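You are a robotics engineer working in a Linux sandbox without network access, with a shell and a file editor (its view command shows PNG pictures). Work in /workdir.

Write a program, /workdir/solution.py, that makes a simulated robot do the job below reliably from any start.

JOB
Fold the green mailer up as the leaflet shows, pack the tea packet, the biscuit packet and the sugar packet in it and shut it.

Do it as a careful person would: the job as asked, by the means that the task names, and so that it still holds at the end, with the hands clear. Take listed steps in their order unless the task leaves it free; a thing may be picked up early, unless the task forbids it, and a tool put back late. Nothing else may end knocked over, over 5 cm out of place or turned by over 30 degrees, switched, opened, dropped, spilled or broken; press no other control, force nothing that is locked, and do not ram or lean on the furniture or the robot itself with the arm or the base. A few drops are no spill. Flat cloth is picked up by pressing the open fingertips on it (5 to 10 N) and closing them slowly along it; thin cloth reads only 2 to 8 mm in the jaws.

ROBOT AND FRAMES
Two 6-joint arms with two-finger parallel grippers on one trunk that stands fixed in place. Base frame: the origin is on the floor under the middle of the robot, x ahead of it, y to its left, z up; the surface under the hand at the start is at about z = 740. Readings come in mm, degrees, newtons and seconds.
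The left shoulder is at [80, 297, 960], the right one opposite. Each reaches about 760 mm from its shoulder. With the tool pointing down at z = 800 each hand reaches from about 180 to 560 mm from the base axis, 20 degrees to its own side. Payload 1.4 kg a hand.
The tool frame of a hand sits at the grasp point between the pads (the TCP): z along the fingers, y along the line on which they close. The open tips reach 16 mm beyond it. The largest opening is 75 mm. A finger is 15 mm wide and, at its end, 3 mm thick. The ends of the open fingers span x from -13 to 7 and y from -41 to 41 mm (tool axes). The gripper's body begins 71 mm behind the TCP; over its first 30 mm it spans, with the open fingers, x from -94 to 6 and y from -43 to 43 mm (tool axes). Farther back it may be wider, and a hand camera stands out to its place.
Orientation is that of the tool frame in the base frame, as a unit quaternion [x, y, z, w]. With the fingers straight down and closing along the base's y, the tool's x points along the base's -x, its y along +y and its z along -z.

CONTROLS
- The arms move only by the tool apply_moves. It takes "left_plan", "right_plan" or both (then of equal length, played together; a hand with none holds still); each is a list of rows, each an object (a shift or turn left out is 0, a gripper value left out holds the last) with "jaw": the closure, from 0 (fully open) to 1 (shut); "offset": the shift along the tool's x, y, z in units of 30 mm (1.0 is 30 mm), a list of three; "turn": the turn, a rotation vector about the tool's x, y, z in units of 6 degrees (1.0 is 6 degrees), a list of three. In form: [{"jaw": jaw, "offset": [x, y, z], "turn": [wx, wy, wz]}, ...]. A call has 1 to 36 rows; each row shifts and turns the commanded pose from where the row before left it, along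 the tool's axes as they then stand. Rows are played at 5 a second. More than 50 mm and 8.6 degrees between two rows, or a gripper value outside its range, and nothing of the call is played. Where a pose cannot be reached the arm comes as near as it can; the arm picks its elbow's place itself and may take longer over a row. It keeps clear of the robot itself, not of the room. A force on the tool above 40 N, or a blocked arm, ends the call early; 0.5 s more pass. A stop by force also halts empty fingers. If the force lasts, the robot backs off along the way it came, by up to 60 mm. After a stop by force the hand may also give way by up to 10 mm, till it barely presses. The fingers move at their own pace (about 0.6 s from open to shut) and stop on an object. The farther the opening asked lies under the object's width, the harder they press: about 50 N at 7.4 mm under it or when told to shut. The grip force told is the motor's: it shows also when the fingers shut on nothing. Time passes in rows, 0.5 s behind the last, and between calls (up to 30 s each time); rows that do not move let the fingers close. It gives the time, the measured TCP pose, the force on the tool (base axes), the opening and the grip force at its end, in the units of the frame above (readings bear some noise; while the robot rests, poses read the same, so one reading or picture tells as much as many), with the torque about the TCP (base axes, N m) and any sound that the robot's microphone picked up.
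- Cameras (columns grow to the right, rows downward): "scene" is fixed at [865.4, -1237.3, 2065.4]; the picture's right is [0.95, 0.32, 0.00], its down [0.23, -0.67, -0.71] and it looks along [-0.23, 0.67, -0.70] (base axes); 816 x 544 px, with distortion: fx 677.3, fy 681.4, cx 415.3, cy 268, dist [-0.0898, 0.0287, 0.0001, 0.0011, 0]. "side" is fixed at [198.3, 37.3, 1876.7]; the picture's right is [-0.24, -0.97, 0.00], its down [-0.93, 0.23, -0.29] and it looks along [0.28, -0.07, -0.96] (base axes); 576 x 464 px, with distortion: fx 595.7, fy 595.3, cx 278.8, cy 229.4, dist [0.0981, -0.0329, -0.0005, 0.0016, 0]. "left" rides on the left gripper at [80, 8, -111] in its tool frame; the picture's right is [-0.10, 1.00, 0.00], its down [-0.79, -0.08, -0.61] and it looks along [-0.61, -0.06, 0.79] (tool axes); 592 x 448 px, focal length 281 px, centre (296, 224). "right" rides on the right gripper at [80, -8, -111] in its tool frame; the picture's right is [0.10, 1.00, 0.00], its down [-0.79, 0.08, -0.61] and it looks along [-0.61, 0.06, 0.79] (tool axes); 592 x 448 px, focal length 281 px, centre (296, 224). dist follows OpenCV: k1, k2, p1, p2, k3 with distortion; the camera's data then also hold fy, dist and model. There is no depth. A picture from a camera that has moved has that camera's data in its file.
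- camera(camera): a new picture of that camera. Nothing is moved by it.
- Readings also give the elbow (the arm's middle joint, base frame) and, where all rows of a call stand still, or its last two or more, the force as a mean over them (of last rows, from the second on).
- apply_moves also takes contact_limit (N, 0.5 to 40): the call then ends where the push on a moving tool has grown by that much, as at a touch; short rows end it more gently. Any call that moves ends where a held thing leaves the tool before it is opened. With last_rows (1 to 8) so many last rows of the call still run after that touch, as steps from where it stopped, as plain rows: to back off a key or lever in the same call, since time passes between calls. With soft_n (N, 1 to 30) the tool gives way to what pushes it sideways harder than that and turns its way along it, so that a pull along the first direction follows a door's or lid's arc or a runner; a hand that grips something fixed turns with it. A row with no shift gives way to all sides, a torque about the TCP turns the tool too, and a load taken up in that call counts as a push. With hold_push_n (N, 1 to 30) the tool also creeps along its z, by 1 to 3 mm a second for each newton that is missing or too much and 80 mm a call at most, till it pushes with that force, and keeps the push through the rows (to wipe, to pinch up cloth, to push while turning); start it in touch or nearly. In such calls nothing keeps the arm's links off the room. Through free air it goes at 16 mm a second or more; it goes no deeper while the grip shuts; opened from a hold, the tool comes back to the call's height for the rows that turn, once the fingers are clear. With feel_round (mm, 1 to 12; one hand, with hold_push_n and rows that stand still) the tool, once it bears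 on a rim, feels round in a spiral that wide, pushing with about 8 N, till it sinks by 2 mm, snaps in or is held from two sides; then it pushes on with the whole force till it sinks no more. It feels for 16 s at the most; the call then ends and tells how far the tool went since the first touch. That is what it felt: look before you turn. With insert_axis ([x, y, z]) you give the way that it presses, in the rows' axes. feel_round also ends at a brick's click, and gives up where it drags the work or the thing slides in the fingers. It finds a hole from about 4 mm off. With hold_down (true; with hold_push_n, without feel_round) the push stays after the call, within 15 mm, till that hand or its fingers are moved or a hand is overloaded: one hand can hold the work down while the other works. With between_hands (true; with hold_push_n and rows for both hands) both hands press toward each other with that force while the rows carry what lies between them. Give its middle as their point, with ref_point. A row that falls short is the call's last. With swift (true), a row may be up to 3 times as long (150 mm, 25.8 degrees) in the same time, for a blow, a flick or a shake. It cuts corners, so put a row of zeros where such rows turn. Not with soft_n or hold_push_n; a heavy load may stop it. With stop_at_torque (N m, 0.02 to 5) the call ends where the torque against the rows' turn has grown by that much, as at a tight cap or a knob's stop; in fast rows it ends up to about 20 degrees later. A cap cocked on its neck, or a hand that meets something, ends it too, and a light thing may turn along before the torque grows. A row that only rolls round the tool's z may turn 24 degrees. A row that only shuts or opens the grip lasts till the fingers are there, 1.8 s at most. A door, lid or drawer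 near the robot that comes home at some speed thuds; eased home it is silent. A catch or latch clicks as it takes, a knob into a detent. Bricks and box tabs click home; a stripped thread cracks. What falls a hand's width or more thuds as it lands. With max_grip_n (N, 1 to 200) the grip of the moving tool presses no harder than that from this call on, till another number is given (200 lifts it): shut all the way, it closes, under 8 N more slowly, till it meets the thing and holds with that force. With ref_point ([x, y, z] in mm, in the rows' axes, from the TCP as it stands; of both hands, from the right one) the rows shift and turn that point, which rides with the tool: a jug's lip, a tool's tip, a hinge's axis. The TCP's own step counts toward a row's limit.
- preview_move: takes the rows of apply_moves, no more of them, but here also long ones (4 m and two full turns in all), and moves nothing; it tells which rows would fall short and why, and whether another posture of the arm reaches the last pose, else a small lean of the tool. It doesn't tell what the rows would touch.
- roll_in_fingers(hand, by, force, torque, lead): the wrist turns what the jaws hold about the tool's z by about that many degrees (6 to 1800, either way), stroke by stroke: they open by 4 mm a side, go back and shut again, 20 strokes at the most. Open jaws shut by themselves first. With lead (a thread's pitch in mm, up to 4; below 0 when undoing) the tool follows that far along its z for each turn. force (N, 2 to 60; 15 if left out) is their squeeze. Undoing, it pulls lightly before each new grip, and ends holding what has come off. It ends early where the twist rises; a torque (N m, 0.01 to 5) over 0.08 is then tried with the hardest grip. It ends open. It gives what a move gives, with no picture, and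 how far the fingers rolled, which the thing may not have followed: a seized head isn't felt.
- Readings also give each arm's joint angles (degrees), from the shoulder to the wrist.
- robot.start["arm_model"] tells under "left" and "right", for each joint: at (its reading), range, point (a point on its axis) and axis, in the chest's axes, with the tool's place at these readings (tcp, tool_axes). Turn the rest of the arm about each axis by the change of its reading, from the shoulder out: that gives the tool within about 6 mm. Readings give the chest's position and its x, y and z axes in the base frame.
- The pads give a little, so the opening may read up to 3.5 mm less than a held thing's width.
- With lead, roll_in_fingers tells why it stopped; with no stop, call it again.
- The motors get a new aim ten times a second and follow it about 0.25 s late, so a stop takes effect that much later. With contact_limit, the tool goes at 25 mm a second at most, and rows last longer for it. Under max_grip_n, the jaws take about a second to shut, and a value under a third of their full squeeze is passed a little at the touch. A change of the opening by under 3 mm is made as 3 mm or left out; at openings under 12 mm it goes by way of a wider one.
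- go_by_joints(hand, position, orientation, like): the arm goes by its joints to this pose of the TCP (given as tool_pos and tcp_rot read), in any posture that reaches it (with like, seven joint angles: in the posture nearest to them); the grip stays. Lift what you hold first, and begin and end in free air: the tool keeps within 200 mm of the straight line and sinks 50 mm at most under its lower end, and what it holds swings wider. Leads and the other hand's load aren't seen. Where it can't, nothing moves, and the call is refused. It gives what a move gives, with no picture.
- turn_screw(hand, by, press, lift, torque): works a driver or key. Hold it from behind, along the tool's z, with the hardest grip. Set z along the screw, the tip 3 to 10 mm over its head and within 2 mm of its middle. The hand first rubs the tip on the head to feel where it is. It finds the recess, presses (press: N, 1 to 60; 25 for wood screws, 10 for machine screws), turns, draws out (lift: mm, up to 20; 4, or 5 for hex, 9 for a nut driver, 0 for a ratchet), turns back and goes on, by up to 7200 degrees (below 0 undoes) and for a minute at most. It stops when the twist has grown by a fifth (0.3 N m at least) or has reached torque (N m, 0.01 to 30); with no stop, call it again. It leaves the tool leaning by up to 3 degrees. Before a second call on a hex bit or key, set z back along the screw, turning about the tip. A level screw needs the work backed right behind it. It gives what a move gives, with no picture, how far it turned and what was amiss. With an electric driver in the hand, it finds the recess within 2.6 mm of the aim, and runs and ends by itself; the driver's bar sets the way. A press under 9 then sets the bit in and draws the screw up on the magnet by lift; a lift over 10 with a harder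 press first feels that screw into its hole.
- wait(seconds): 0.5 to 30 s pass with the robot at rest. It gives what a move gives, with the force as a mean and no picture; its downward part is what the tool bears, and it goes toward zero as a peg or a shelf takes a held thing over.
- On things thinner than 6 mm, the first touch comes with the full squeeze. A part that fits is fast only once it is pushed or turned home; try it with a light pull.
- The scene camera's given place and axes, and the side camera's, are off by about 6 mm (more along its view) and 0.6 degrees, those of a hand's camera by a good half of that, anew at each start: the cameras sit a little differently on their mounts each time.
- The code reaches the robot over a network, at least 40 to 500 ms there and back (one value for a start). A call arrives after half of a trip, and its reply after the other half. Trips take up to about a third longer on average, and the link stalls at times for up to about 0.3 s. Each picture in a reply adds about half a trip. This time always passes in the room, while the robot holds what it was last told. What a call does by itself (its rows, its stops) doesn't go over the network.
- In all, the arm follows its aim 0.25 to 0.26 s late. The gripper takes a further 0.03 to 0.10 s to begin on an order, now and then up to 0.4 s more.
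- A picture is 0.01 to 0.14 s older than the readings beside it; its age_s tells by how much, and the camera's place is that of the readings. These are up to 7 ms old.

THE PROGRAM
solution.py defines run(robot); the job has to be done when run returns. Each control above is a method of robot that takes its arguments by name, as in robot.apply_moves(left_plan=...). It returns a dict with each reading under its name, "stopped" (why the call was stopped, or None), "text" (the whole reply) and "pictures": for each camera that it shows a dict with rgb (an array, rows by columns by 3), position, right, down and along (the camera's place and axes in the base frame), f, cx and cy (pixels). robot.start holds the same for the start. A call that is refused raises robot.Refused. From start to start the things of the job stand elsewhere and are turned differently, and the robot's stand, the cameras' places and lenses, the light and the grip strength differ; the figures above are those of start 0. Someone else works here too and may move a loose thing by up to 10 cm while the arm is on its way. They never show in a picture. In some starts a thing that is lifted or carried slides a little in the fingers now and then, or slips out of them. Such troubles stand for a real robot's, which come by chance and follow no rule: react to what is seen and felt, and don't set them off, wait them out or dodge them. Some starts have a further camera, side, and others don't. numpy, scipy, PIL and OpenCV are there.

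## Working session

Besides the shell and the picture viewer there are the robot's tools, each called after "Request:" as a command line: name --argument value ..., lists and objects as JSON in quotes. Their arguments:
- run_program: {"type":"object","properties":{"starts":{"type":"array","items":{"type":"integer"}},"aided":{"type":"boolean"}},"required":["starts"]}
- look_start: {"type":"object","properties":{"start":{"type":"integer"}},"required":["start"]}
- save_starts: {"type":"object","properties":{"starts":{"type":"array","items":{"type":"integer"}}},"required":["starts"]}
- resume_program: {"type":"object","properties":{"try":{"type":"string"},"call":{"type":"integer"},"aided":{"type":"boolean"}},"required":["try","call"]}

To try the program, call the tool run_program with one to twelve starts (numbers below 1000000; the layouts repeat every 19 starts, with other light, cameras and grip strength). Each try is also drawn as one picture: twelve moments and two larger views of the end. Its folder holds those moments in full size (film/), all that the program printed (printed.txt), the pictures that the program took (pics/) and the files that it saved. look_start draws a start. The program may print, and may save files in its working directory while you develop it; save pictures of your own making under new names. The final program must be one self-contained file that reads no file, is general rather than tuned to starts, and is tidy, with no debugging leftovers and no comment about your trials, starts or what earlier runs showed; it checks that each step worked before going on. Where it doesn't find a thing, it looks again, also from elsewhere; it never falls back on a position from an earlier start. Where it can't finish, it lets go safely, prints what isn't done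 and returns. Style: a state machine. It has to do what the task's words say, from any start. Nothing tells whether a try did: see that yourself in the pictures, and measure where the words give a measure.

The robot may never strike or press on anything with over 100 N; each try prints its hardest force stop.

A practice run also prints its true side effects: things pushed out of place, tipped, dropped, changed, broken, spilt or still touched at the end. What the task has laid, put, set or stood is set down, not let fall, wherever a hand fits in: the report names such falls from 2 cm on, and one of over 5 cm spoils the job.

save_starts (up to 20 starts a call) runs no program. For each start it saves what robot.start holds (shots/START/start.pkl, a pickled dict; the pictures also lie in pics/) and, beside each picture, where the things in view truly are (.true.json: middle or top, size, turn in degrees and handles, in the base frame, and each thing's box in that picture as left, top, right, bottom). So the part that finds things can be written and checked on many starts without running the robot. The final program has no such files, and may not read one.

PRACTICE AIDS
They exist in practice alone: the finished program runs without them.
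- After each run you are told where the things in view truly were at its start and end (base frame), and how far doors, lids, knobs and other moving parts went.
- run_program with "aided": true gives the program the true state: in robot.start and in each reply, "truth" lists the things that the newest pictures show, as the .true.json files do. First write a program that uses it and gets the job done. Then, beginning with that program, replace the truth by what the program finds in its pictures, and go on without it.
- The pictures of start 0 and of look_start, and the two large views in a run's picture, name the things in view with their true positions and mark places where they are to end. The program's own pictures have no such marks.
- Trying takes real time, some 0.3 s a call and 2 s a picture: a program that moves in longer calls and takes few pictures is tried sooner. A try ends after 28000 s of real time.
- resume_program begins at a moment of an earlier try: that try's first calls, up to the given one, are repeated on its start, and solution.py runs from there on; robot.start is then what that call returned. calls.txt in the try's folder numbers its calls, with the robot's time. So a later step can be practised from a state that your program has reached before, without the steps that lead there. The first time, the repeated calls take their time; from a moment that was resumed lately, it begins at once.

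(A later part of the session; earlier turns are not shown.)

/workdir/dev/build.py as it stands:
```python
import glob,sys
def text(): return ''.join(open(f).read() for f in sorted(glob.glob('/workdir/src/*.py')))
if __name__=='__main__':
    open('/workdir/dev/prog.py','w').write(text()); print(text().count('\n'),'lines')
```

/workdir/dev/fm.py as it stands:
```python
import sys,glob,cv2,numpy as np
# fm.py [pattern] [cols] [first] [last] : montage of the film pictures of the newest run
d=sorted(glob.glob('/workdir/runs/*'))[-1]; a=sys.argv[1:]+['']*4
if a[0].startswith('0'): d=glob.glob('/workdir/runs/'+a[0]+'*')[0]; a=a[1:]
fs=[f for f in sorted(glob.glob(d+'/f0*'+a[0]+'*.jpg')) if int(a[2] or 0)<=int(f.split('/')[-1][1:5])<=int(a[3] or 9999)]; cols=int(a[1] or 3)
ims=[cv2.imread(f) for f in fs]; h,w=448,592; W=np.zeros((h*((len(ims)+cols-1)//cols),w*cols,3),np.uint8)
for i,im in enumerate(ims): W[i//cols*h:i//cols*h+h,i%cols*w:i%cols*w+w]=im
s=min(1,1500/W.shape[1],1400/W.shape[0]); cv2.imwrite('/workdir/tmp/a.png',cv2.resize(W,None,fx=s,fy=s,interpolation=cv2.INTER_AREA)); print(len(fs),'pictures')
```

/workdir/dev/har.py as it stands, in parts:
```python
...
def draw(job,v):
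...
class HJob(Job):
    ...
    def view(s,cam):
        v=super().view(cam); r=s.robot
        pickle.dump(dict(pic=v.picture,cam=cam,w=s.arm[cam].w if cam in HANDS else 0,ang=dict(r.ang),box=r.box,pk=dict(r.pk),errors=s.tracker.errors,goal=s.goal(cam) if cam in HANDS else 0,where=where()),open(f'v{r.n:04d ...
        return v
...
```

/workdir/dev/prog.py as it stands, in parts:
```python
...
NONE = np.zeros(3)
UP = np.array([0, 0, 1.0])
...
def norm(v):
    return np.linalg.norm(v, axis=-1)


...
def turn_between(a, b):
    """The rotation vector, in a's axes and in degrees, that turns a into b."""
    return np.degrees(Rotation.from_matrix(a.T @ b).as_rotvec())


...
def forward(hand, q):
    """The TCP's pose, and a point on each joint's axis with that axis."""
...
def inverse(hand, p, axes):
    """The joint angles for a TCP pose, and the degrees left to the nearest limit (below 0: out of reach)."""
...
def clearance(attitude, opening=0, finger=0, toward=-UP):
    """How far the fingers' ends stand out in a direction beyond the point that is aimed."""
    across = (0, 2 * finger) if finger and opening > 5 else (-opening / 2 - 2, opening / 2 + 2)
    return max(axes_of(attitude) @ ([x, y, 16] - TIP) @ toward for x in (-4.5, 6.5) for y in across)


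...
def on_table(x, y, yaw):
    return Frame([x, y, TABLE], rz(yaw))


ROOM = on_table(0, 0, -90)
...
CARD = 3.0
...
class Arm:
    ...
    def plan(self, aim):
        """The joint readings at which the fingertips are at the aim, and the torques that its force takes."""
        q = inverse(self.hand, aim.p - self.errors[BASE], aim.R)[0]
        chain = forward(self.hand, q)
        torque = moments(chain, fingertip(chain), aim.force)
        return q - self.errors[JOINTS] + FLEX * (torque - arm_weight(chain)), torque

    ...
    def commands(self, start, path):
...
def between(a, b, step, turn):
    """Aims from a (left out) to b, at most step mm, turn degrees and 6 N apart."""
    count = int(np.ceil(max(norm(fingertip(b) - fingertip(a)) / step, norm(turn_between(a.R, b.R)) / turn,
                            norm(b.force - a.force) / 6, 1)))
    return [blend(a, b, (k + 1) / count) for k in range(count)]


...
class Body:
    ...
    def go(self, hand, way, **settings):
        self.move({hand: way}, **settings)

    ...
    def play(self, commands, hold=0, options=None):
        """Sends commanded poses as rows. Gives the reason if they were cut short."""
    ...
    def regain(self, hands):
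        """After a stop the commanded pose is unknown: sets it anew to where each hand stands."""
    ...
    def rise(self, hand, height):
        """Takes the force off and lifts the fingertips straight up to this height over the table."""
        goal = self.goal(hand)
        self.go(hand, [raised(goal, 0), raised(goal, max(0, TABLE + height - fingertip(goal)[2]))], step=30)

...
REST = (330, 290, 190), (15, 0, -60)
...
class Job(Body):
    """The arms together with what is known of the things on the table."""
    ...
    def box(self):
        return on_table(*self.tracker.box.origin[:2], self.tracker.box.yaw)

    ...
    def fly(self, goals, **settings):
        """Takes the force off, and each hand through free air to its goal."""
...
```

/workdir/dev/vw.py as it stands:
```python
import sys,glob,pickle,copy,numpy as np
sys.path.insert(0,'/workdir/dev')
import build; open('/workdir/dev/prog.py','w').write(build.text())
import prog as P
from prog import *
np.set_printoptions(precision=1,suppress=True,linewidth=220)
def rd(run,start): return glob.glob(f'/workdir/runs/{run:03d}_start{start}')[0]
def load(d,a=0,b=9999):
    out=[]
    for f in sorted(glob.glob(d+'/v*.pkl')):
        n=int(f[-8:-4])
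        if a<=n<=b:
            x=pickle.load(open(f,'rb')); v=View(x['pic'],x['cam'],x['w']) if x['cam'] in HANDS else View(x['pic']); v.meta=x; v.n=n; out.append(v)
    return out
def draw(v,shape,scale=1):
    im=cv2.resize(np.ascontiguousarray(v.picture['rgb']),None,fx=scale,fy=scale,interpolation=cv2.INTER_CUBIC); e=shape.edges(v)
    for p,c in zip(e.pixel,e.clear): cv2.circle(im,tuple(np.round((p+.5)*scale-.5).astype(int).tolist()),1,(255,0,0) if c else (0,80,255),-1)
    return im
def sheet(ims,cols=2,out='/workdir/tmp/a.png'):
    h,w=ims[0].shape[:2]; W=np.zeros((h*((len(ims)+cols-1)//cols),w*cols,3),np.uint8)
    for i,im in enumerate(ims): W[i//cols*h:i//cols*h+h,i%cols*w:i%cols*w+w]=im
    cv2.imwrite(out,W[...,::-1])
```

```bash
cd /workdir; python3 - <<'EOF'
import sys; sys.path.insert(0,'dev')
from vw import *
d=pickle.load(open('runs/073_start4/s0174.pkl','rb'))['job']; t=d['tracker']; box=on_table(*t.box.origin[:2],t.box.yaw); a=d['arm'][R]
for z in (60,30,5):
    aim=box.aim(R,(156,-92,z),(10,0,-90),40,NONE,-1); print(inverse(R,aim.p,aim.R),a.plan(aim)[0])
EOF
python3 dev/build.py; cat > solution.py <<'EOF'
import sys; sys.path.insert(0,'/workdir/dev')
from prog import *
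np.set_printoptions(precision=1,suppress=True,linewidth=200)
def run(robot):
    job=Job(robot); h=R
    job.go(L,ROOM.aim(L,*REST),step=40,turn=8)
    for xy,att in (((200,330),(55,-40,-90)),((200,330),(30,-50,-45)),((200,330),(0,0,0))):
        at=lambda z,f=NONE: ROOM.aim(h,(*xy,z+clearance(att)),att,0,np.array(f,float))
        job.go(h,at(60),step=40,turn=8); print(att)
        for f,hold in (((0,0,-8),0),((0,0,-13),0),((0,0,-13),4),((0,0,-18),0),((0,0,-25),0),((0,0,-25),4),((0,-6,-10),0),((0,-6,-10),4),((5,0,-14),4),((0,6,-14),4)):
            job.go(h,[at(10),at(-2)],step=12)
            a=job.arm[h]; cm=a.commands(a.goal,between(a.goal,at(0,f),25,6)); a.goal=at(0,f); q0=a.q; c0=forward(h,q0)
            why=job.play({h:cm},hold)
            q=inverse(h,a.sent.p,a.sent.R)[0]; c=forward(h,a.q)
            print(' ',f,hold,len(cm),'dq',q-a.q,'dp %.0f'%norm(a.sent.p-c.p),'dR %.1f'%norm(turn_between(a.sent.R,c.R)),'moved %.1f'%norm(c.p-c0.p),why and why[:70])
            if why: job.regain([h])
            job.rise(h,20)
        job.rise(h,60)
EOF
```

```text
(array([ 23.9,  61.5,  49.1,  73. ,  80.7, -21.4]), np.float64(14.980720928554518)) [ 23.3  71.2  30.9  86.6  80.7 -19.4]
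(array([ 23.9,  63.3,  52.6,  67.8,  80.7, -21.4]), np.float64(20.218928123041337)) [ 23.3  71.7  36.6  80.3  80.7 -19.4]
(array([ 23.9,  65.3,  54.4,  63.9,  80.7, -21.4]), np.float64(24.072190501944164)) [ 23.3  73.3  39.2  76.2  80.7 -19.4]
1886 lines
```

Request:
resume_program --try "073_start4" --call 1 --aided true

```text
start 4: the program crashed; ended at 33 s after 18 calls; force stops 0; side effects: none; picture: runs/074_start4/film.png
truly, at the start (base frame, mm): green mailer middle [470.0, 54.0, 741.0], turned -46.0 degrees; tea packet middle [378.0, 435.0, 748.0], turned 65.0 degrees; green mailer inside top [473.0, 57.0, 743.0], turned -46.0 degrees; biscuit packet middle [427.0, 309.0, 748.0], turned 179.0 degrees; sugar packet middle [382.0, -350.0, 748.0], turned -48.0 degrees; green mailer left inner wall middle [325.0, 204.0, 741.0], turned to 0.0 degrees (shut 90.0, open 0.0); green mailer left wall top middle [352.0, 176.0, 741.0], turned to 0.0 degrees (shut 90.0, open 0.0); green mailer left outer wall middle [380.0, 148.0, 741.0], turned to -0.0 degrees (shut 90.0, open 0.0); green mailer left back ear middle [457.0, 203.0, 741.0], turned to 0.0 degrees (shut 90.0, open 0.0); green mailer left front ear middle [322.0, 72.0, 741.0], turned to -0.0 degrees (shut 90.0, open 0.0); green mailer left lid wing middle [530.0, 264.0, 741.0], turned to 0.0 degrees (shut 90.0, open 0.0); green mailer back wall middle [539.0, 121.0, 741.0], turned to -0.0 degrees (shut 90.0, open 0.0); green mailer front wall middle [402.0, -12.0, 741.0], turned to 0.0 degrees (shut 90.0, open 0.0); green mailer lid middle [606.0, 186.0, 741.0], turned to -0.0 degrees (shut 90.0, open 0.0); green mailer tuck flap middle [671.0, 249.0, 741.0], turned to -0.0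 degrees (shut 90.0, open 0.0); green mailer right back ear middle [619.0, 36.0, 741.0], turned to 0.0 degrees (shut 90.0, open 0.0)
truly, at the end (base frame, mm): green mailer middle [470.0, 54.0, 741.0], turned -46.0 degrees; tea packet middle [378.0, 435.0, 748.0], turned 65.0 degrees; green mailer inside top [473.0, 57.0, 743.0], turned -46.0 degrees; biscuit packet middle [427.0, 309.0, 748.0], turned 179.0 degrees; sugar packet middle [382.0, -350.0, 748.0], turned -48.0 degrees; green mailer right front ear middle [483.0, -95.0, 741.0], turned to -0.0 degrees (shut 90.0, open 0.0); green mailer front wall middle [402.0, -12.0, 741.0], turned to 0.0 degrees (shut 90.0, open 0.0); green mailer left inner wall middle [325.0, 204.0, 741.0], turned to 0.0 degrees (shut 90.0, open 0.0); green mailer left wall top middle [352.0, 176.0, 741.0], turned to 0.0 degrees (shut 90.0, open 0.0); green mailer left front ear middle [322.0, 72.0, 741.0], turned to -0.0 degrees (shut 90.0, open 0.0); green mailer left outer wall middle [380.0, 148.0, 741.0], turned to -0.0 degrees (shut 90.0, open 0.0); green mailer left back ear middle [457.0, 203.0, 741.0], turned to 0.0 degrees (shut 90.0, open 0.0); green mailer right outer wall middle [561.0, -39.0, 741.0], turned to -0.0 degrees (shut 90.0, open 0.0); green mailer right wall top middle [588.0, -68.0, 741.0], turned to 0.0 degrees (shut 90.0, open 0.0); green mailer left lid wing middle [530.0, 264.0, 741.0], turned to 0.0 degrees (shut 90.0, open 0.0); green mailer right inner wall middle [616.0, -96.0, 741.0], turned to 0.0 degrees (shut 90.0, open 0.0)
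truly, parts that move: green mailer left inner wall turns from 90 (shut) to 0 (open) degrees: 0 at the start, 0 to 0 on the way, 0 at the end; green mailer left wall top turns from 90 (shut) to 0 (open) degrees: 0 at the start, 0 to 0 on the way, 0 at the end; green mailer left outer wall turns from 90 (shut) to 0 (open) degrees: -0 at the start, -0 to -0 on the way, -0 at the end; green mailer left back ear turns from 90 (shut) to 0 (open) degrees: 0 at the start, 0 to 0 on the way, 0 at the end; green mailer left front ear turns from 90 (shut) to 0 (open) degrees: -0 at the start, -0 to -0 on the way, -0 at the end; green mailer left lid wing turns from 90 (shut) to 0 (open) degrees: 0 at the start, 0 to 0 on the way, 0 at the end; green mailer back wall turns from 90 (shut) to 0 (open) degrees: -0 at the start, -0 to -0 on the way, -0 at the end; green mailer front wall turns from 90 (shut) to 0 (open) degrees: 0 at the start, 0 to 0 on the way, 0 at the end
(55, -40, -90)
  (0, 0, -8) 0 4 dq [-3.5 -3.7 -1.  11.   4.6 -7.6] dp 28 dR 7.1 moved 6.5 a pose was out of reach
  (0, 0, -13) 0 5 dq [-0.4 -0.4  0.9  4.4  5.4 -2.9] dp 24 dR 6.6 moved 8.3 None
  (0, 0, -13) 4 5 dq [-0.4 -0.6  0.5  4.8  5.5 -3. ] dp 22 dR 6.6 moved 7.4 None
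  (0, 0, -18) 0 5 dq [ 0.2  0.4  0.7  6.5  7.8 -4.4] dp 37 dR 9.8 moved 8.0 a pose was out of reach
Traceback (most recent call last):
  File "solution.py", line 17, in run
    job.rise(h,20)
    ~~~~~~~~^^^^^^
  File "/workdir/dev/prog.py", line 863, in rise
    self.go(hand, [raised(goal, 0), raised(goal, max(0, TABLE + height - fingertip(goal)[2]))], step=30)
    ~~~~~~~^^^^^^^^^^^^^^^^^^^^^^^^^^^^^^^^^^^^^^^^^^^^^^^^^^^^^^^^^^^^^^^^^^^^^^^^^^^^^^^^^^^^^^^^^^^^^
  File "/workdir/dev/prog.py", line 781, in go
    self.move({hand: way}, **settings)
    ~~~~~~~~~^^^^^^^^^^^^^^^^^^^^^^^^^
  File "/workdir/dev/prog.py", line 798, in move
    raise Halt(why)
prog.Halt: a pose was out of reach
```

```bash
cd /workdir; sed -i 's/(((200,330),(55,-40,-90)),((200,330),(30,-50,-45)),((200,330),(0,0,0)))/(((220,430),(55,-40,-90)),((220,430),(30,-50,-45)),((220,400),(0,0,0)))/' solution.py
```

```text
(no output)
```

Request:
resume_program --try "073_start4" --call 1 --aided true

```text
start 4: the program ran to its end; ended at 198 s after 101 calls; force stops 1, the hardest at 40 N; side effects: none; picture: runs/075_start4/film.png
truly, at the start (base frame, mm): green mailer middle [470.0, 54.0, 741.0], turned -46.0 degrees; tea packet middle [378.0, 435.0, 748.0], turned 65.0 degrees; green mailer inside top [473.0, 57.0, 743.0], turned -46.0 degrees; biscuit packet middle [427.0, 309.0, 748.0], turned 179.0 degrees; sugar packet middle [382.0, -350.0, 748.0], turned -48.0 degrees; green mailer left inner wall middle [325.0, 204.0, 741.0], turned to 0.0 degrees (shut 90.0, open 0.0); green mailer left wall top middle [352.0, 176.0, 741.0], turned to 0.0 degrees (shut 90.0, open 0.0); green mailer left outer wall middle [380.0, 148.0, 741.0], turned to -0.0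 degrees (shut 90.0, open 0.0); green mailer left back ear middle [457.0, 203.0, 741.0], turned to 0.0 degrees (shut 90.0, open 0.0); green mailer left front ear middle [322.0, 72.0, 741.0], turned to -0.0 degrees (shut 90.0, open 0.0); green mailer left lid wing middle [530.0, 264.0, 741.0], turned to 0.0 degrees (shut 90.0, open 0.0); green mailer back wall middle [539.0, 121.0, 741.0], turned to -0.0 degrees (shut 90.0, open 0.0); green mailer front wall middle [402.0, -12.0, 741.0], turned to 0.0 degrees (shut 90.0, open 0.0); green mailer lid middle [606.0, 186.0, 741.0], turned to -0.0 degrees (shut 90.0, open 0.0); green mailer tuck flap middle [671.0, 249.0, 741.0], turned to -0.0 degrees (shut 90.0, open 0.0); green mailer right back ear middle [619.0, 36.0, 741.0], turned to 0.0 degrees (shut 90.0, open 0.0)
truly, at the end (base frame, mm): green mailer middle [470.0, 54.0, 741.0], turned -46.0 degrees; tea packet middle [378.0, 435.0, 748.0], turned 65.0 degrees; green mailer inside top [473.0, 57.0, 743.0], turned -46.0 degrees; biscuit packet middle [427.0, 309.0, 748.0], turned 179.0 degrees; sugar packet middle [382.0, -350.0, 748.0], turned -48.0 degrees; green mailer right front ear middle [483.0, -95.0, 741.0], turned to -0.0 degrees (shut 90.0, open 0.0); green mailer front wall middle [402.0, -12.0, 741.0], turned to 0.0 degrees (shut 90.0, open 0.0); green mailer right outer wall middle [561.0, -39.0, 741.0], turned to -0.0 degrees (shut 90.0, open 0.0); green mailer right wall top middle [588.0, -68.0, 741.0], turned to 0.0 degrees (shut 90.0, open 0.0); green mailer left inner wall middle [325.0, 204.0, 741.0], turned to 0.0 degrees (shut 90.0, open 0.0); green mailer right inner wall middle [616.0, -96.0, 741.0], turned to 0.0 degrees (shut 90.0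, open 0.0); green mailer left wall top middle [352.0, 176.0, 741.0], turned to 0.0 degrees (shut 90.0, open 0.0); green mailer left outer wall middle [380.0, 148.0, 741.0], turned to -0.0 degrees (shut 90.0, open 0.0); green mailer left back ear middle [457.0, 203.0, 741.0], turned to 0.0 degrees (shut 90.0, open 0.0); green mailer left front ear middle [322.0, 72.0, 741.0], turned to -0.0 degrees (shut 90.0, open 0.0); green mailer left lid wing middle [530.0, 264.0, 741.0], turned to 0.0 degrees (shut 90.0, open 0.0)
truly, parts that move: green mailer left inner wall turns from 90 (shut) to 0 (open) degrees: 0 at the start, 0 to 0 on the way, 0 at the end; green mailer left wall top turns from 90 (shut) to 0 (open) degrees: 0 at the start, 0 to 0 on the way, 0 at the end; green mailer left outer wall turns from 90 (shut) to 0 (open) degrees: -0 at the start, -0 to -0 on the way, -0 at the end; green mailer left back ear turns from 90 (shut) to 0 (open) degrees: 0 at the start, 0 to 0 on the way, 0 at the end; green mailer left front ear turns from 90 (shut) to 0 (open) degrees: -0 at the start, -0 to -0 on the way, -0 at the end; green mailer left lid wing turns from 90 (shut) to 0 (open) degrees: 0 at the start, 0 to 0 on the way, 0 at the end; green mailer back wall turns from 90 (shut) to 0 (open) degrees: -0 at the start, -0 to -0 on the way, -0 at the end; green mailer front wall turns from 90 (shut) to 0 (open) degrees: 0 at the start, 0 to 0 on the way, 0 at the end
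(55, -40, -90)
  (0, 0, -8) 0 4 dq [-1.7 -1.2 -0.4  5.8  3.5 -4.8] dp 20 dR 5.0 moved 2.6 None
  (0, 0, -13) 0 5 dq [-1.7  0.3 -0.2  7.2  6.1 -5.5] dp 36 dR 8.3 moved 3.2 None
  (0, 0, -13) 4 5 dq [-1.7  0.7 -0.5  6.7  5.9 -5.8] dp 35 dR 7.9 moved 4.0 None
  (0, 0, -18) 0 5 dq [-1.6  2.6 -0.6 10.1  9.4 -7.1] dp 60 dR 13.2 moved 5.1 None
  (0, 0, -25) 0 7 dq [-1.2  4.   0.3 11.7 13.6 -8.5] dp 84 dR 18.4 moved 8.3 None
  (0, 0, -25) 4 7 dq [-1.1  3.9  0.3 12.1 13.5 -8.4] dp 84 dR 18.5 moved 8.2 None
  (0, -6, -10) 0 4 dq [-1.   0.8  1.   8.5  3.7 -5.2] dp 42 dR 8.4 moved 8.0 None
  (0, -6, -10) 4 4 dq [-1.3  0.4  1.1 10.1  3.5 -5.6] dp 44 dR 9.2 moved 5.8 None
  (5, 0, -14) 4 5 dq [-2.8  0.3 -0.3  7.4  9.1 -6.3] dp 48 dR 11.4 moved 5.0 None
  (0, 6, -14) 4 5 dq [-1.7 -0.8 -2.7  4.8  8.  -5.3] dp 38 dR 9.6 moved 5.5 None
(30, -50, -45)
  (0, 0, -8) 0 4 dq [-1.  -0.3  0.1  3.6  2.6 -2.8] dp 20 dR 4.3 moved 3.2 None
  (0, 0, -13) 0 5 dq [-1.   2.9  0.7  5.2  3.8 -3.3] dp 48 dR 9.1 moved 2.6 None
  (0, 0, -13) 4 5 dq [-1.   3.4  0.5  3.7  3.1 -3.1] dp 43 dR 7.8 moved 7.9 None
  (0, 0, -18) 0 5 dq [-0.9  4.3  1.2  5.5  4.7 -3.8] dp 63 dR 11.6 moved 5.9 None
  (0, 0, -25) 0 7 dq [-0.9  5.9  1.8  6.9  6.  -4.3] dp 82 dR 15.3 moved 14.8 None
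  (0, 0, -25) 4 7 dq [-1.   5.8  2.   7.1  5.9 -4.5] dp 84 dR 15.5 moved 13.4 None
  (0, -6, -10) 0 4 dq [-0.7  3.4  1.8  7.7  2.5 -3. ] dp 66 dR 12.5 moved 13.7 None
  (0, -6, -10) 4 4 dq [-0.8  3.4  1.4  8.4  2.5 -3.1] dp 65 dR 12.8 moved 14.9 None
  (5, 0, -14) 4 5 dq [-2.3  3.4  0.8  4.9  6.8 -4.6] dp 60 dR 11.3 moved 10.2 None
  (0, 6, -14) 4 5 dq [-1.7  0.6 -2.2  0.9  3.  -3.2] dp 25 dR 4.3 moved 8.3 None
(0, 0, 0)
  (0, 0, -8) 0 4 dq [-1.5  2.8  0.5  0.2 -0.2 -2. ] dp 24 dR 3.5 moved 1.0 None
  (0, 0, -13) 0 5 dq [-1.6  3.7  1.3  0.4 -1.3 -1.9] dp 35 dR 5.5 moved 1.6 None
  (0, 0, -13) 4 5 dq [-1.6  3.7  1.4  0.2 -1.3 -1.8] dp 35 dR 5.4 moved 1.5 None
  (0, 0, -18) 0 5 dq [-1.5  4.9  1.6  0.  -2.3 -1.7] dp 44 dR 6.9 moved 1.7 None
  (0, 0, -25) 0 7 dq [-1.7  6.4  1.9 -0.3 -3.7 -1.7] dp 56 dR 8.8 moved 4.5 None
  (0, 0, -25) 4 7 dq [-1.6  6.2  2.3 -0.2 -3.7 -1.6] dp 58 dR 9.1 moved 5.0 None
  (0, -6, -10) 0 4 dq [-1.4  4.   2.   5.2 -2.8  1.3] dp 58 dR 11.9 moved 6.7 None
  (0, -6, -10) 4 4 dq [-1.3  3.7  2.6  4.7 -2.7  1.3] dp 59 dR 11.7 moved 6.0 None
  (5, 0, -14) 4 5 dq [-2.8  4.   2.1  1.6  2.8 -1.8] dp 51 dR 8.2 moved 3.2 None
  (0, 6, -14) 4 5 dq [-0.5  0.8 -0.1 -1.1 -0.6 -0.8] dp 6 dR 0.8 moved 23.4 None
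```

```bash
cd /workdir; cat > solution.py <<'EOF'
import sys; sys.path.insert(0,'/workdir/dev')
import har
from har import *
def test(job):
    box=job.box; h=R; att=(55,-85,-90); a=job.arm[h]
    at=lambda z,f=0,x=0: box.aim(R,(x,-31,CARD+clearance(att)+z),att,0,-f*UP)
    job.fly({R:box.aim(R,(20,-70,70),att)})
    for x in (0,-30):
      for fs in ((13,),(4,8,10,13,16,20)):
        job.go(R,[at(25,0,x),at(6,0,x),at(-2,0,x)],step=15)
        for f in fs:
            cm=a.commands(a.goal,between(a.goal,at(0,f,x),25,6)); a.goal=at(0,f,x); q0=a.q; c0=forward(h,q0)
            why=job.play({h:cm}); q=inverse(h,a.sent.p,a.sent.R)[0]; c=forward(h,a.q)
            print(' ',x,f,len(cm),'q',a.q,'dq',q-a.q,'dp %.0f'%norm(a.sent.p-c.p),'dR %.1f'%norm(turn_between(a.sent.R,c.R)),'moved %.1f'%norm(c.p-c0.p),job.robot.last['right_force'],why and why[:70])
            if why: print(job.robot.last['text'][:900]); break
        if x==0:
            for cam in ('left','scene'): cv2.imwrite(f'f{job.robot.n:04d}_{cam}.jpg',har.draw(job,Job.view(job,cam))[...,::-1])
        if why: job.regain([h])
        job.rise(h,25)
P.test=test
def run(robot): har.run(robot,resume=('070_start4',128),first='test',cheat=True)
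EOF
```

```text
(no output)
```

Request:
resume_program --try "070_start4" --call 128 --aided true

```text
start 4: the program ran to its end; ended at 274 s after 29 calls; force stops 0; side effects: none; picture: runs/076_start4/film.png
truly, at the start (base frame, mm): green mailer middle [470.0, 54.0, 741.0], turned -46.0 degrees; tea packet middle [378.0, 435.0, 748.0], turned 65.0 degrees; green mailer inside top [473.0, 57.0, 743.0], turned -46.0 degrees; biscuit packet middle [427.0, 309.0, 748.0], turned 179.0 degrees; sugar packet middle [382.0, -350.0, 748.0], turned -48.0 degrees; green mailer left inner wall middle [325.0, 204.0, 741.0], turned to 0.0 degrees (shut 90.0, open 0.0); green mailer left wall top middle [352.0, 176.0, 741.0], turned to 0.0 degrees (shut 90.0, open 0.0); green mailer left outer wall middle [380.0, 148.0, 741.0], turned to -0.0 degrees (shut 90.0, open 0.0); green mailer left back ear middle [457.0, 203.0, 741.0], turned to 0.0 degrees (shut 90.0, open 0.0); green mailer left front ear middle [322.0, 72.0, 741.0], turned to -0.0 degrees (shut 90.0, open 0.0); green mailer left lid wing middle [530.0, 264.0, 741.0], turned to 0.0 degrees (shut 90.0, open 0.0); green mailer back wall middle [539.0, 121.0, 741.0], turned to -0.0 degrees (shut 90.0, open 0.0); green mailer front wall middle [402.0, -12.0, 741.0], turned to 0.0 degrees (shut 90.0, open 0.0); green mailer lid middle [606.0, 186.0, 741.0], turned to -0.0 degrees (shut 90.0, open 0.0); green mailer tuck flap middle [671.0, 249.0, 741.0], turned to -0.0 degrees (shut 90.0, open 0.0); green mailer right back ear middle [619.0, 36.0, 741.0], turned to 0.0 degrees (shut 90.0, open 0.0)
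truly, at the end (base frame, mm): green mailer middle [420.0, 64.0, 741.0], turned -46.0 degrees; tea packet middle [378.0, 435.0, 748.0], turned 65.0 degrees; green mailer inside top [422.0, 67.0, 743.0], turned -46.0 degrees; biscuit packet middle [507.0, 449.0, 748.0], turned 180.0 degrees; sugar packet middle [386.0, -402.0, 748.0], turned 0.0 degrees; green mailer front wall middle [351.0, -2.0, 742.0], turned to 0.4 degrees (shut 90.0, open 0.0); green mailer left front ear middle [271.0, 83.0, 742.0], turned to 0.3 degrees (shut 90.0, open 0.0); green mailer left outer wall middle [329.0, 158.0, 742.0], turned to 0.0 degrees (shut 90.0, open 0.0); green mailer back wall middle [478.0, 121.0, 770.0], turned to 51.5 degrees (shut 90.0, open 0.0); green mailer right front ear middle [432.0, -84.0, 750.0], turned to 18.9 degrees (shut 90.0, open 0.0); green mailer left wall top middle [302.0, 187.0, 742.0], turned to -0.0 degrees (shut 90.0, open 0.0); green mailer left back ear middle [397.0, 204.0, 769.0], turned to 0.3 degrees (shut 90.0, open 0.0); green mailer right outer wall middle [510.0, -29.0, 742.0], turned to 0.0 degrees (shut 90.0, open 0.0); green mailer left lid wing middle [445.0, 240.0, 844.0], turned to 0.2 degrees (shut 90.0, open 0.0); green mailer left inner wall middle [274.0, 215.0, 742.0], turned to -0.0 degrees (shut 90.0, open 0.0); green mailer right back ear middle [559.0, 37.0, 769.0], turned to 0.1 degrees (shut 90.0, open 0.0)
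truly, parts that move: green mailer left inner wall turns from 90 (shut) to 0 (open) degrees: 0 at the start, 0 to 0 on the way, -0 at the end; green mailer left wall top turns from 90 (shut) to 0 (open) degrees: 0 at the start, 0 to 0 on the way, -0 at the end; green mailer left outer wall turns from 90 (shut) to 0 (open) degrees: -0 at the start, -0 to 0.8 on the way, 0 at the end; green mailer left back ear turns from 90 (shut) to 0 (open) degrees: 0 at the start, 0 to 0.3 on the way, 0.3 at the end; green mailer left front ear turns from 90 (shut) to 0 (open) degrees: -0 at the start, -0 to 0.3 on the way, 0.3 at the end; green mailer left lid wing turns from 90 (shut) to 0 (open) degrees: 0 at the start, 0 to 0.2 on the way, 0.2 at the end; green mailer back wall turns from 90 (shut) to 0 (open) degrees: -0 at the start, -0.1 to 111.7 on the way, 51.5 at the end; green mailer front wall turns from 90 (shut) to 0 (open) degrees: 0 at the start, 0 to 3.9 on the way, 0.4 at the end
```

```bash
cd /workdir; cut -c1-220 $(ls -d runs/* | tail -1)/log.txt | grep -v "^   1"; python3 dev/fm.py "" 2
```

```text
STATE test call 128 t 233 clock 16:31:03
  LOOK 0.6s 131 conf 0.97 box (416.0, 60.0, 741.0, -46.0, 0) err [-3.2 -5.8] 0.4 | back=52 RFear=19
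    ! 134 stopped in row 5 (right hand): the arm was blocked (hand on something outside); the commanded pose is now the measured one
  0 13 5 q [ 33.6  50.5 130.  -51.5  77.7  83. ] dq [ 0.6  3.9  2.4 13.1  2.7 -3.8] dp 105 dR 19.2 moved 3.0 [-0.5, 0.0, 2.7] stopped in row 5 (right hand): the arm was blocked (hand on something 
t: 244.2
left_tool_pos: [317.5, 200.6, 957.5]
left_tcp_rot: [-0.064, 0.963, -0.219, 0.143]
left_force: [0.2, 0.7, 0.9]
left_torque: [0.0, 0.0, 0.02]
left_grip_width: 0.0
left_grasp_force: 38.6
left_joint angles: [5.5, -10.1, 0.0, 122.8, 45.8, 68.2, 17.3]
left_elbow: [34.2, 303.0, 1219.8]
right_tool_pos: [395.4, 16.9, 735.6]
right_tcp_rot: [0.333, 0.835, 0.415, 0.142]
right_force: [-0.5, 0.0, 2.7]
right_torque: [0.05, 0.04, -0.02]
right_grip_width: 0.0
right_grasp_force: 39.3
right_joint angles: [33.6, 50.5, 0.0, 130.0, -51.5, 77.7, 83.0]
right_elbow: [246.0, -175.9, 1128.0]
right joints allow a turn about the tool's z of: [30.0, -200.0]
chest position: [-0.2, -0.1, 960.0]
chest axes: [[1.0, 0.0, 0.0001], [0.0, 1.0, 0.0], [-0.0001, 0.0, 1.0]]
stops so far: 1
stopped in row 5 (right hand): the arm was blocked (hand on something outside); the commanded pose is now the measured one
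  0 4 3 q [ 33.7  49.6 129.5 -48.7  77.3  82.8] dq [ 0.1 -0.2  1.   4.3  1.2 -1.2] dp 24 dR 5.1 moved 1.9 [1.2, 2.6, -0.2] None
  0 8 3 q [ 33.7  49.6 129.7 -48.7  77.6  82.4] dq [ 0.1  3.3  1.6  6.8  1.7 -1.9] dp 68 dR 11.6 moved 2.0 [2.3, 1.4, 5.6] None
  0 10 3 q [ 33.6  49.9 129.9 -49.4  77.7  82.3] dq [ 0.2  3.6  1.8  8.9  2.1 -2.3] dp 80 dR 14.1 moved 1.7 [0.8, -0.5, 9.0] None
    ! 143 stopped in row 3 (right hand): the arm was blocked (hand on something outside); the commanded pose is now the measured one
  0 13 3 q [ 33.6  50.4 130.  -51.   77.2  83. ] dq [ 0.2  4.   2.4 12.6  3.2 -3.8] dp 104 dR 18.9 moved 2.4 [-0.2, 0.0, 1.1] stopped in row 3 (right hand): the arm was blocked (hand on something 
t: 255.1
left_tool_pos: [317.5, 200.6, 957.5]
left_tcp_rot: [-0.064, 0.963, -0.219, 0.143]
left_force: [0.1, 0.8, 0.4]
left_torque: [-0.01, 0.01, -0.01]
left_grip_width: 0.0
left_grasp_force: 38.7
left_joint angles: [5.5, -10.1, 0.0, 122.8, 45.8, 68.2, 17.3]
left_elbow: [34.2, 303.0, 1219.8]
right_tool_pos: [393.9, 17.2, 735.5]
right_tcp_rot: [0.332, 0.836, 0.415, 0.138]
right_force: [-0.2, 0.0, 1.1]
right_torque: [-0.01, 0.04, -0.06]
right_grip_width: 0.0
right_grasp_force: 39.5
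right_joint angles: [33.6, 50.4, 0.0, 130.0, -51.0, 77.2, 83.0]
right_elbow: [246.0, -176.1, 1128.1]
right joints allow a turn about the tool's z of: [30.0, -200.0]
chest position: [-0.2, -0.1, 960.0]
chest axes: [[1.0, 0.0, 0.0001], [0.0, 1.0, 0.0], [-0.0001, 0.0, 1.0]]
stops so far: 2
stopped in row 3 (right hand): the arm was blocked (hand on something outside); the commanded pose is now the measured one
    ! 149 stopped in row 5 (right hand): the arm was blocked (hand on something outside); the commanded pose is now the measured one
  -30 13 5 q [ 38.6  50.6 130.9 -53.3  81.6  86.1] dq [ 0.5  3.6  2.7 13.7  2.4 -4. ] dp 109 dR 20.1 moved 1.9 [-0.3, 0.3, 1.6] stopped in row 5 (right hand): the arm was blocked (hand on something 
t: 262.9
left_tool_pos: [317.4, 200.5, 957.5]
left_tcp_rot: [-0.064, 0.963, -0.219, 0.143]
left_force: [0.8, 1.1, 0.2]
left_torque: [-0.02, 0.02, 0.0]
left_grip_width: 0.0
left_grasp_force: 38.7
left_joint angles: [5.6, -10.1, 0.0, 122.8, 45.8, 68.2, 17.3]
left_elbow: [34.2, 303.0, 1219.8]
right_tool_pos: [376.0, 38.4, 735.2]
right_tcp_rot: [0.333, 0.834, 0.416, 0.144]
right_force: [-0.3, 0.3, 1.6]
right_torque: [0.0, 0.04, 0.01]
right_grip_width: 0.0
right_grasp_force: 39.6
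right_joint angles: [38.6, 50.6, 0.0, 130.9, -53.3, 81.6, 86.1]
right_elbow: [235.0, -160.0, 1127.9]
right joints allow a turn about the tool's z of: [30.0, -210.0]
chest position: [-0.1, -0.1, 960.0]
chest axes: [[1.0, 0.0, 0.0], [0.0, 1.0, 0.0], [0.0, 0.0, 1.0]]
stops so far: 3
stopped in row 5 (right hand): the arm was blocked (hand on something outside); the commanded pose is now the measured one
  -30 4 3 q [ 38.8  49.4 130.8 -50.3  81.4  85.7] dq [ 0.3 -0.2  0.9  4.4  1.  -1.2] dp 25 dR 5.2 moved 2.5 [2.1, 0.9, -0.5] None
  -30 8 3 q [ 38.7  49.6 130.8 -50.4  81.6  85.3] dq [ 0.4  3.1  1.6  7.2  1.5 -1.9] dp 69 dR 11.9 moved 2.1 [-0.5, -3.1, 10.3] None
    ! 155 stopped in row 3 (right hand): the arm was blocked (hand on something outside); the commanded pose is now the measured one
  -30 10 3 q [ 38.7  49.7 130.8 -51.1  81.3  86. ] dq [ 0.4  3.6  2.   9.3  2.2 -3.1] dp 86 dR 15.1 moved 2.7 [-0.6, 0.5, 1.5] stopped in row 3 (right hand): the arm was blocked (hand on something 
t: 271.8
left_tool_pos: [317.4, 200.5, 957.5]
left_tcp_rot: [-0.064, 0.963, -0.219, 0.143]
left_force: [1.0, -0.5, -0.1]
left_torque: [-0.02, -0.01, 0.0]
left_grip_width: 0.0
left_grasp_force: 38.4
left_joint angles: [5.6, -10.1, 0.0, 122.8, 45.8, 68.2, 17.3]
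left_elbow: [34.2, 303.0, 1219.8]
right_tool_pos: [373.5, 38.8, 735.6]
right_tcp_rot: [0.332, 0.839, 0.409, 0.137]
right_force: [-0.6, 0.5, 1.5]
right_torque: [-0.02, 0.06, -0.04]
right_grip_width: 0.0
right_grasp_force: 39.6
right_joint angles: [38.7, 49.7, 0.0, 130.8, -51.1, 81.3, 86.0]
right_elbow: [233.1, -162.0, 1131.0]
right joints allow a turn about the tool's z of: [30.0, -210.0]
chest position: [-0.1, -0.1, 960.0]
chest axes: [[1.0, 0.0, 0.0], [0.0, 1.0, 0.0], [0.0, 0.0, 1.0]]
stops so far: 4
stopped in row 3 (right hand): the arm was blocked (hand on something outside); the commanded pose is now the measured one
END 157 t 274 16:32:21 {'find the flat mailer': 1, 'put the sugar packet aside': 1, 'put the biscuit packet aside': 2, 'move the blank into place': 1, 'lift a corner of the blank': 2, 'break the back crease': 1}
4 pictures
```

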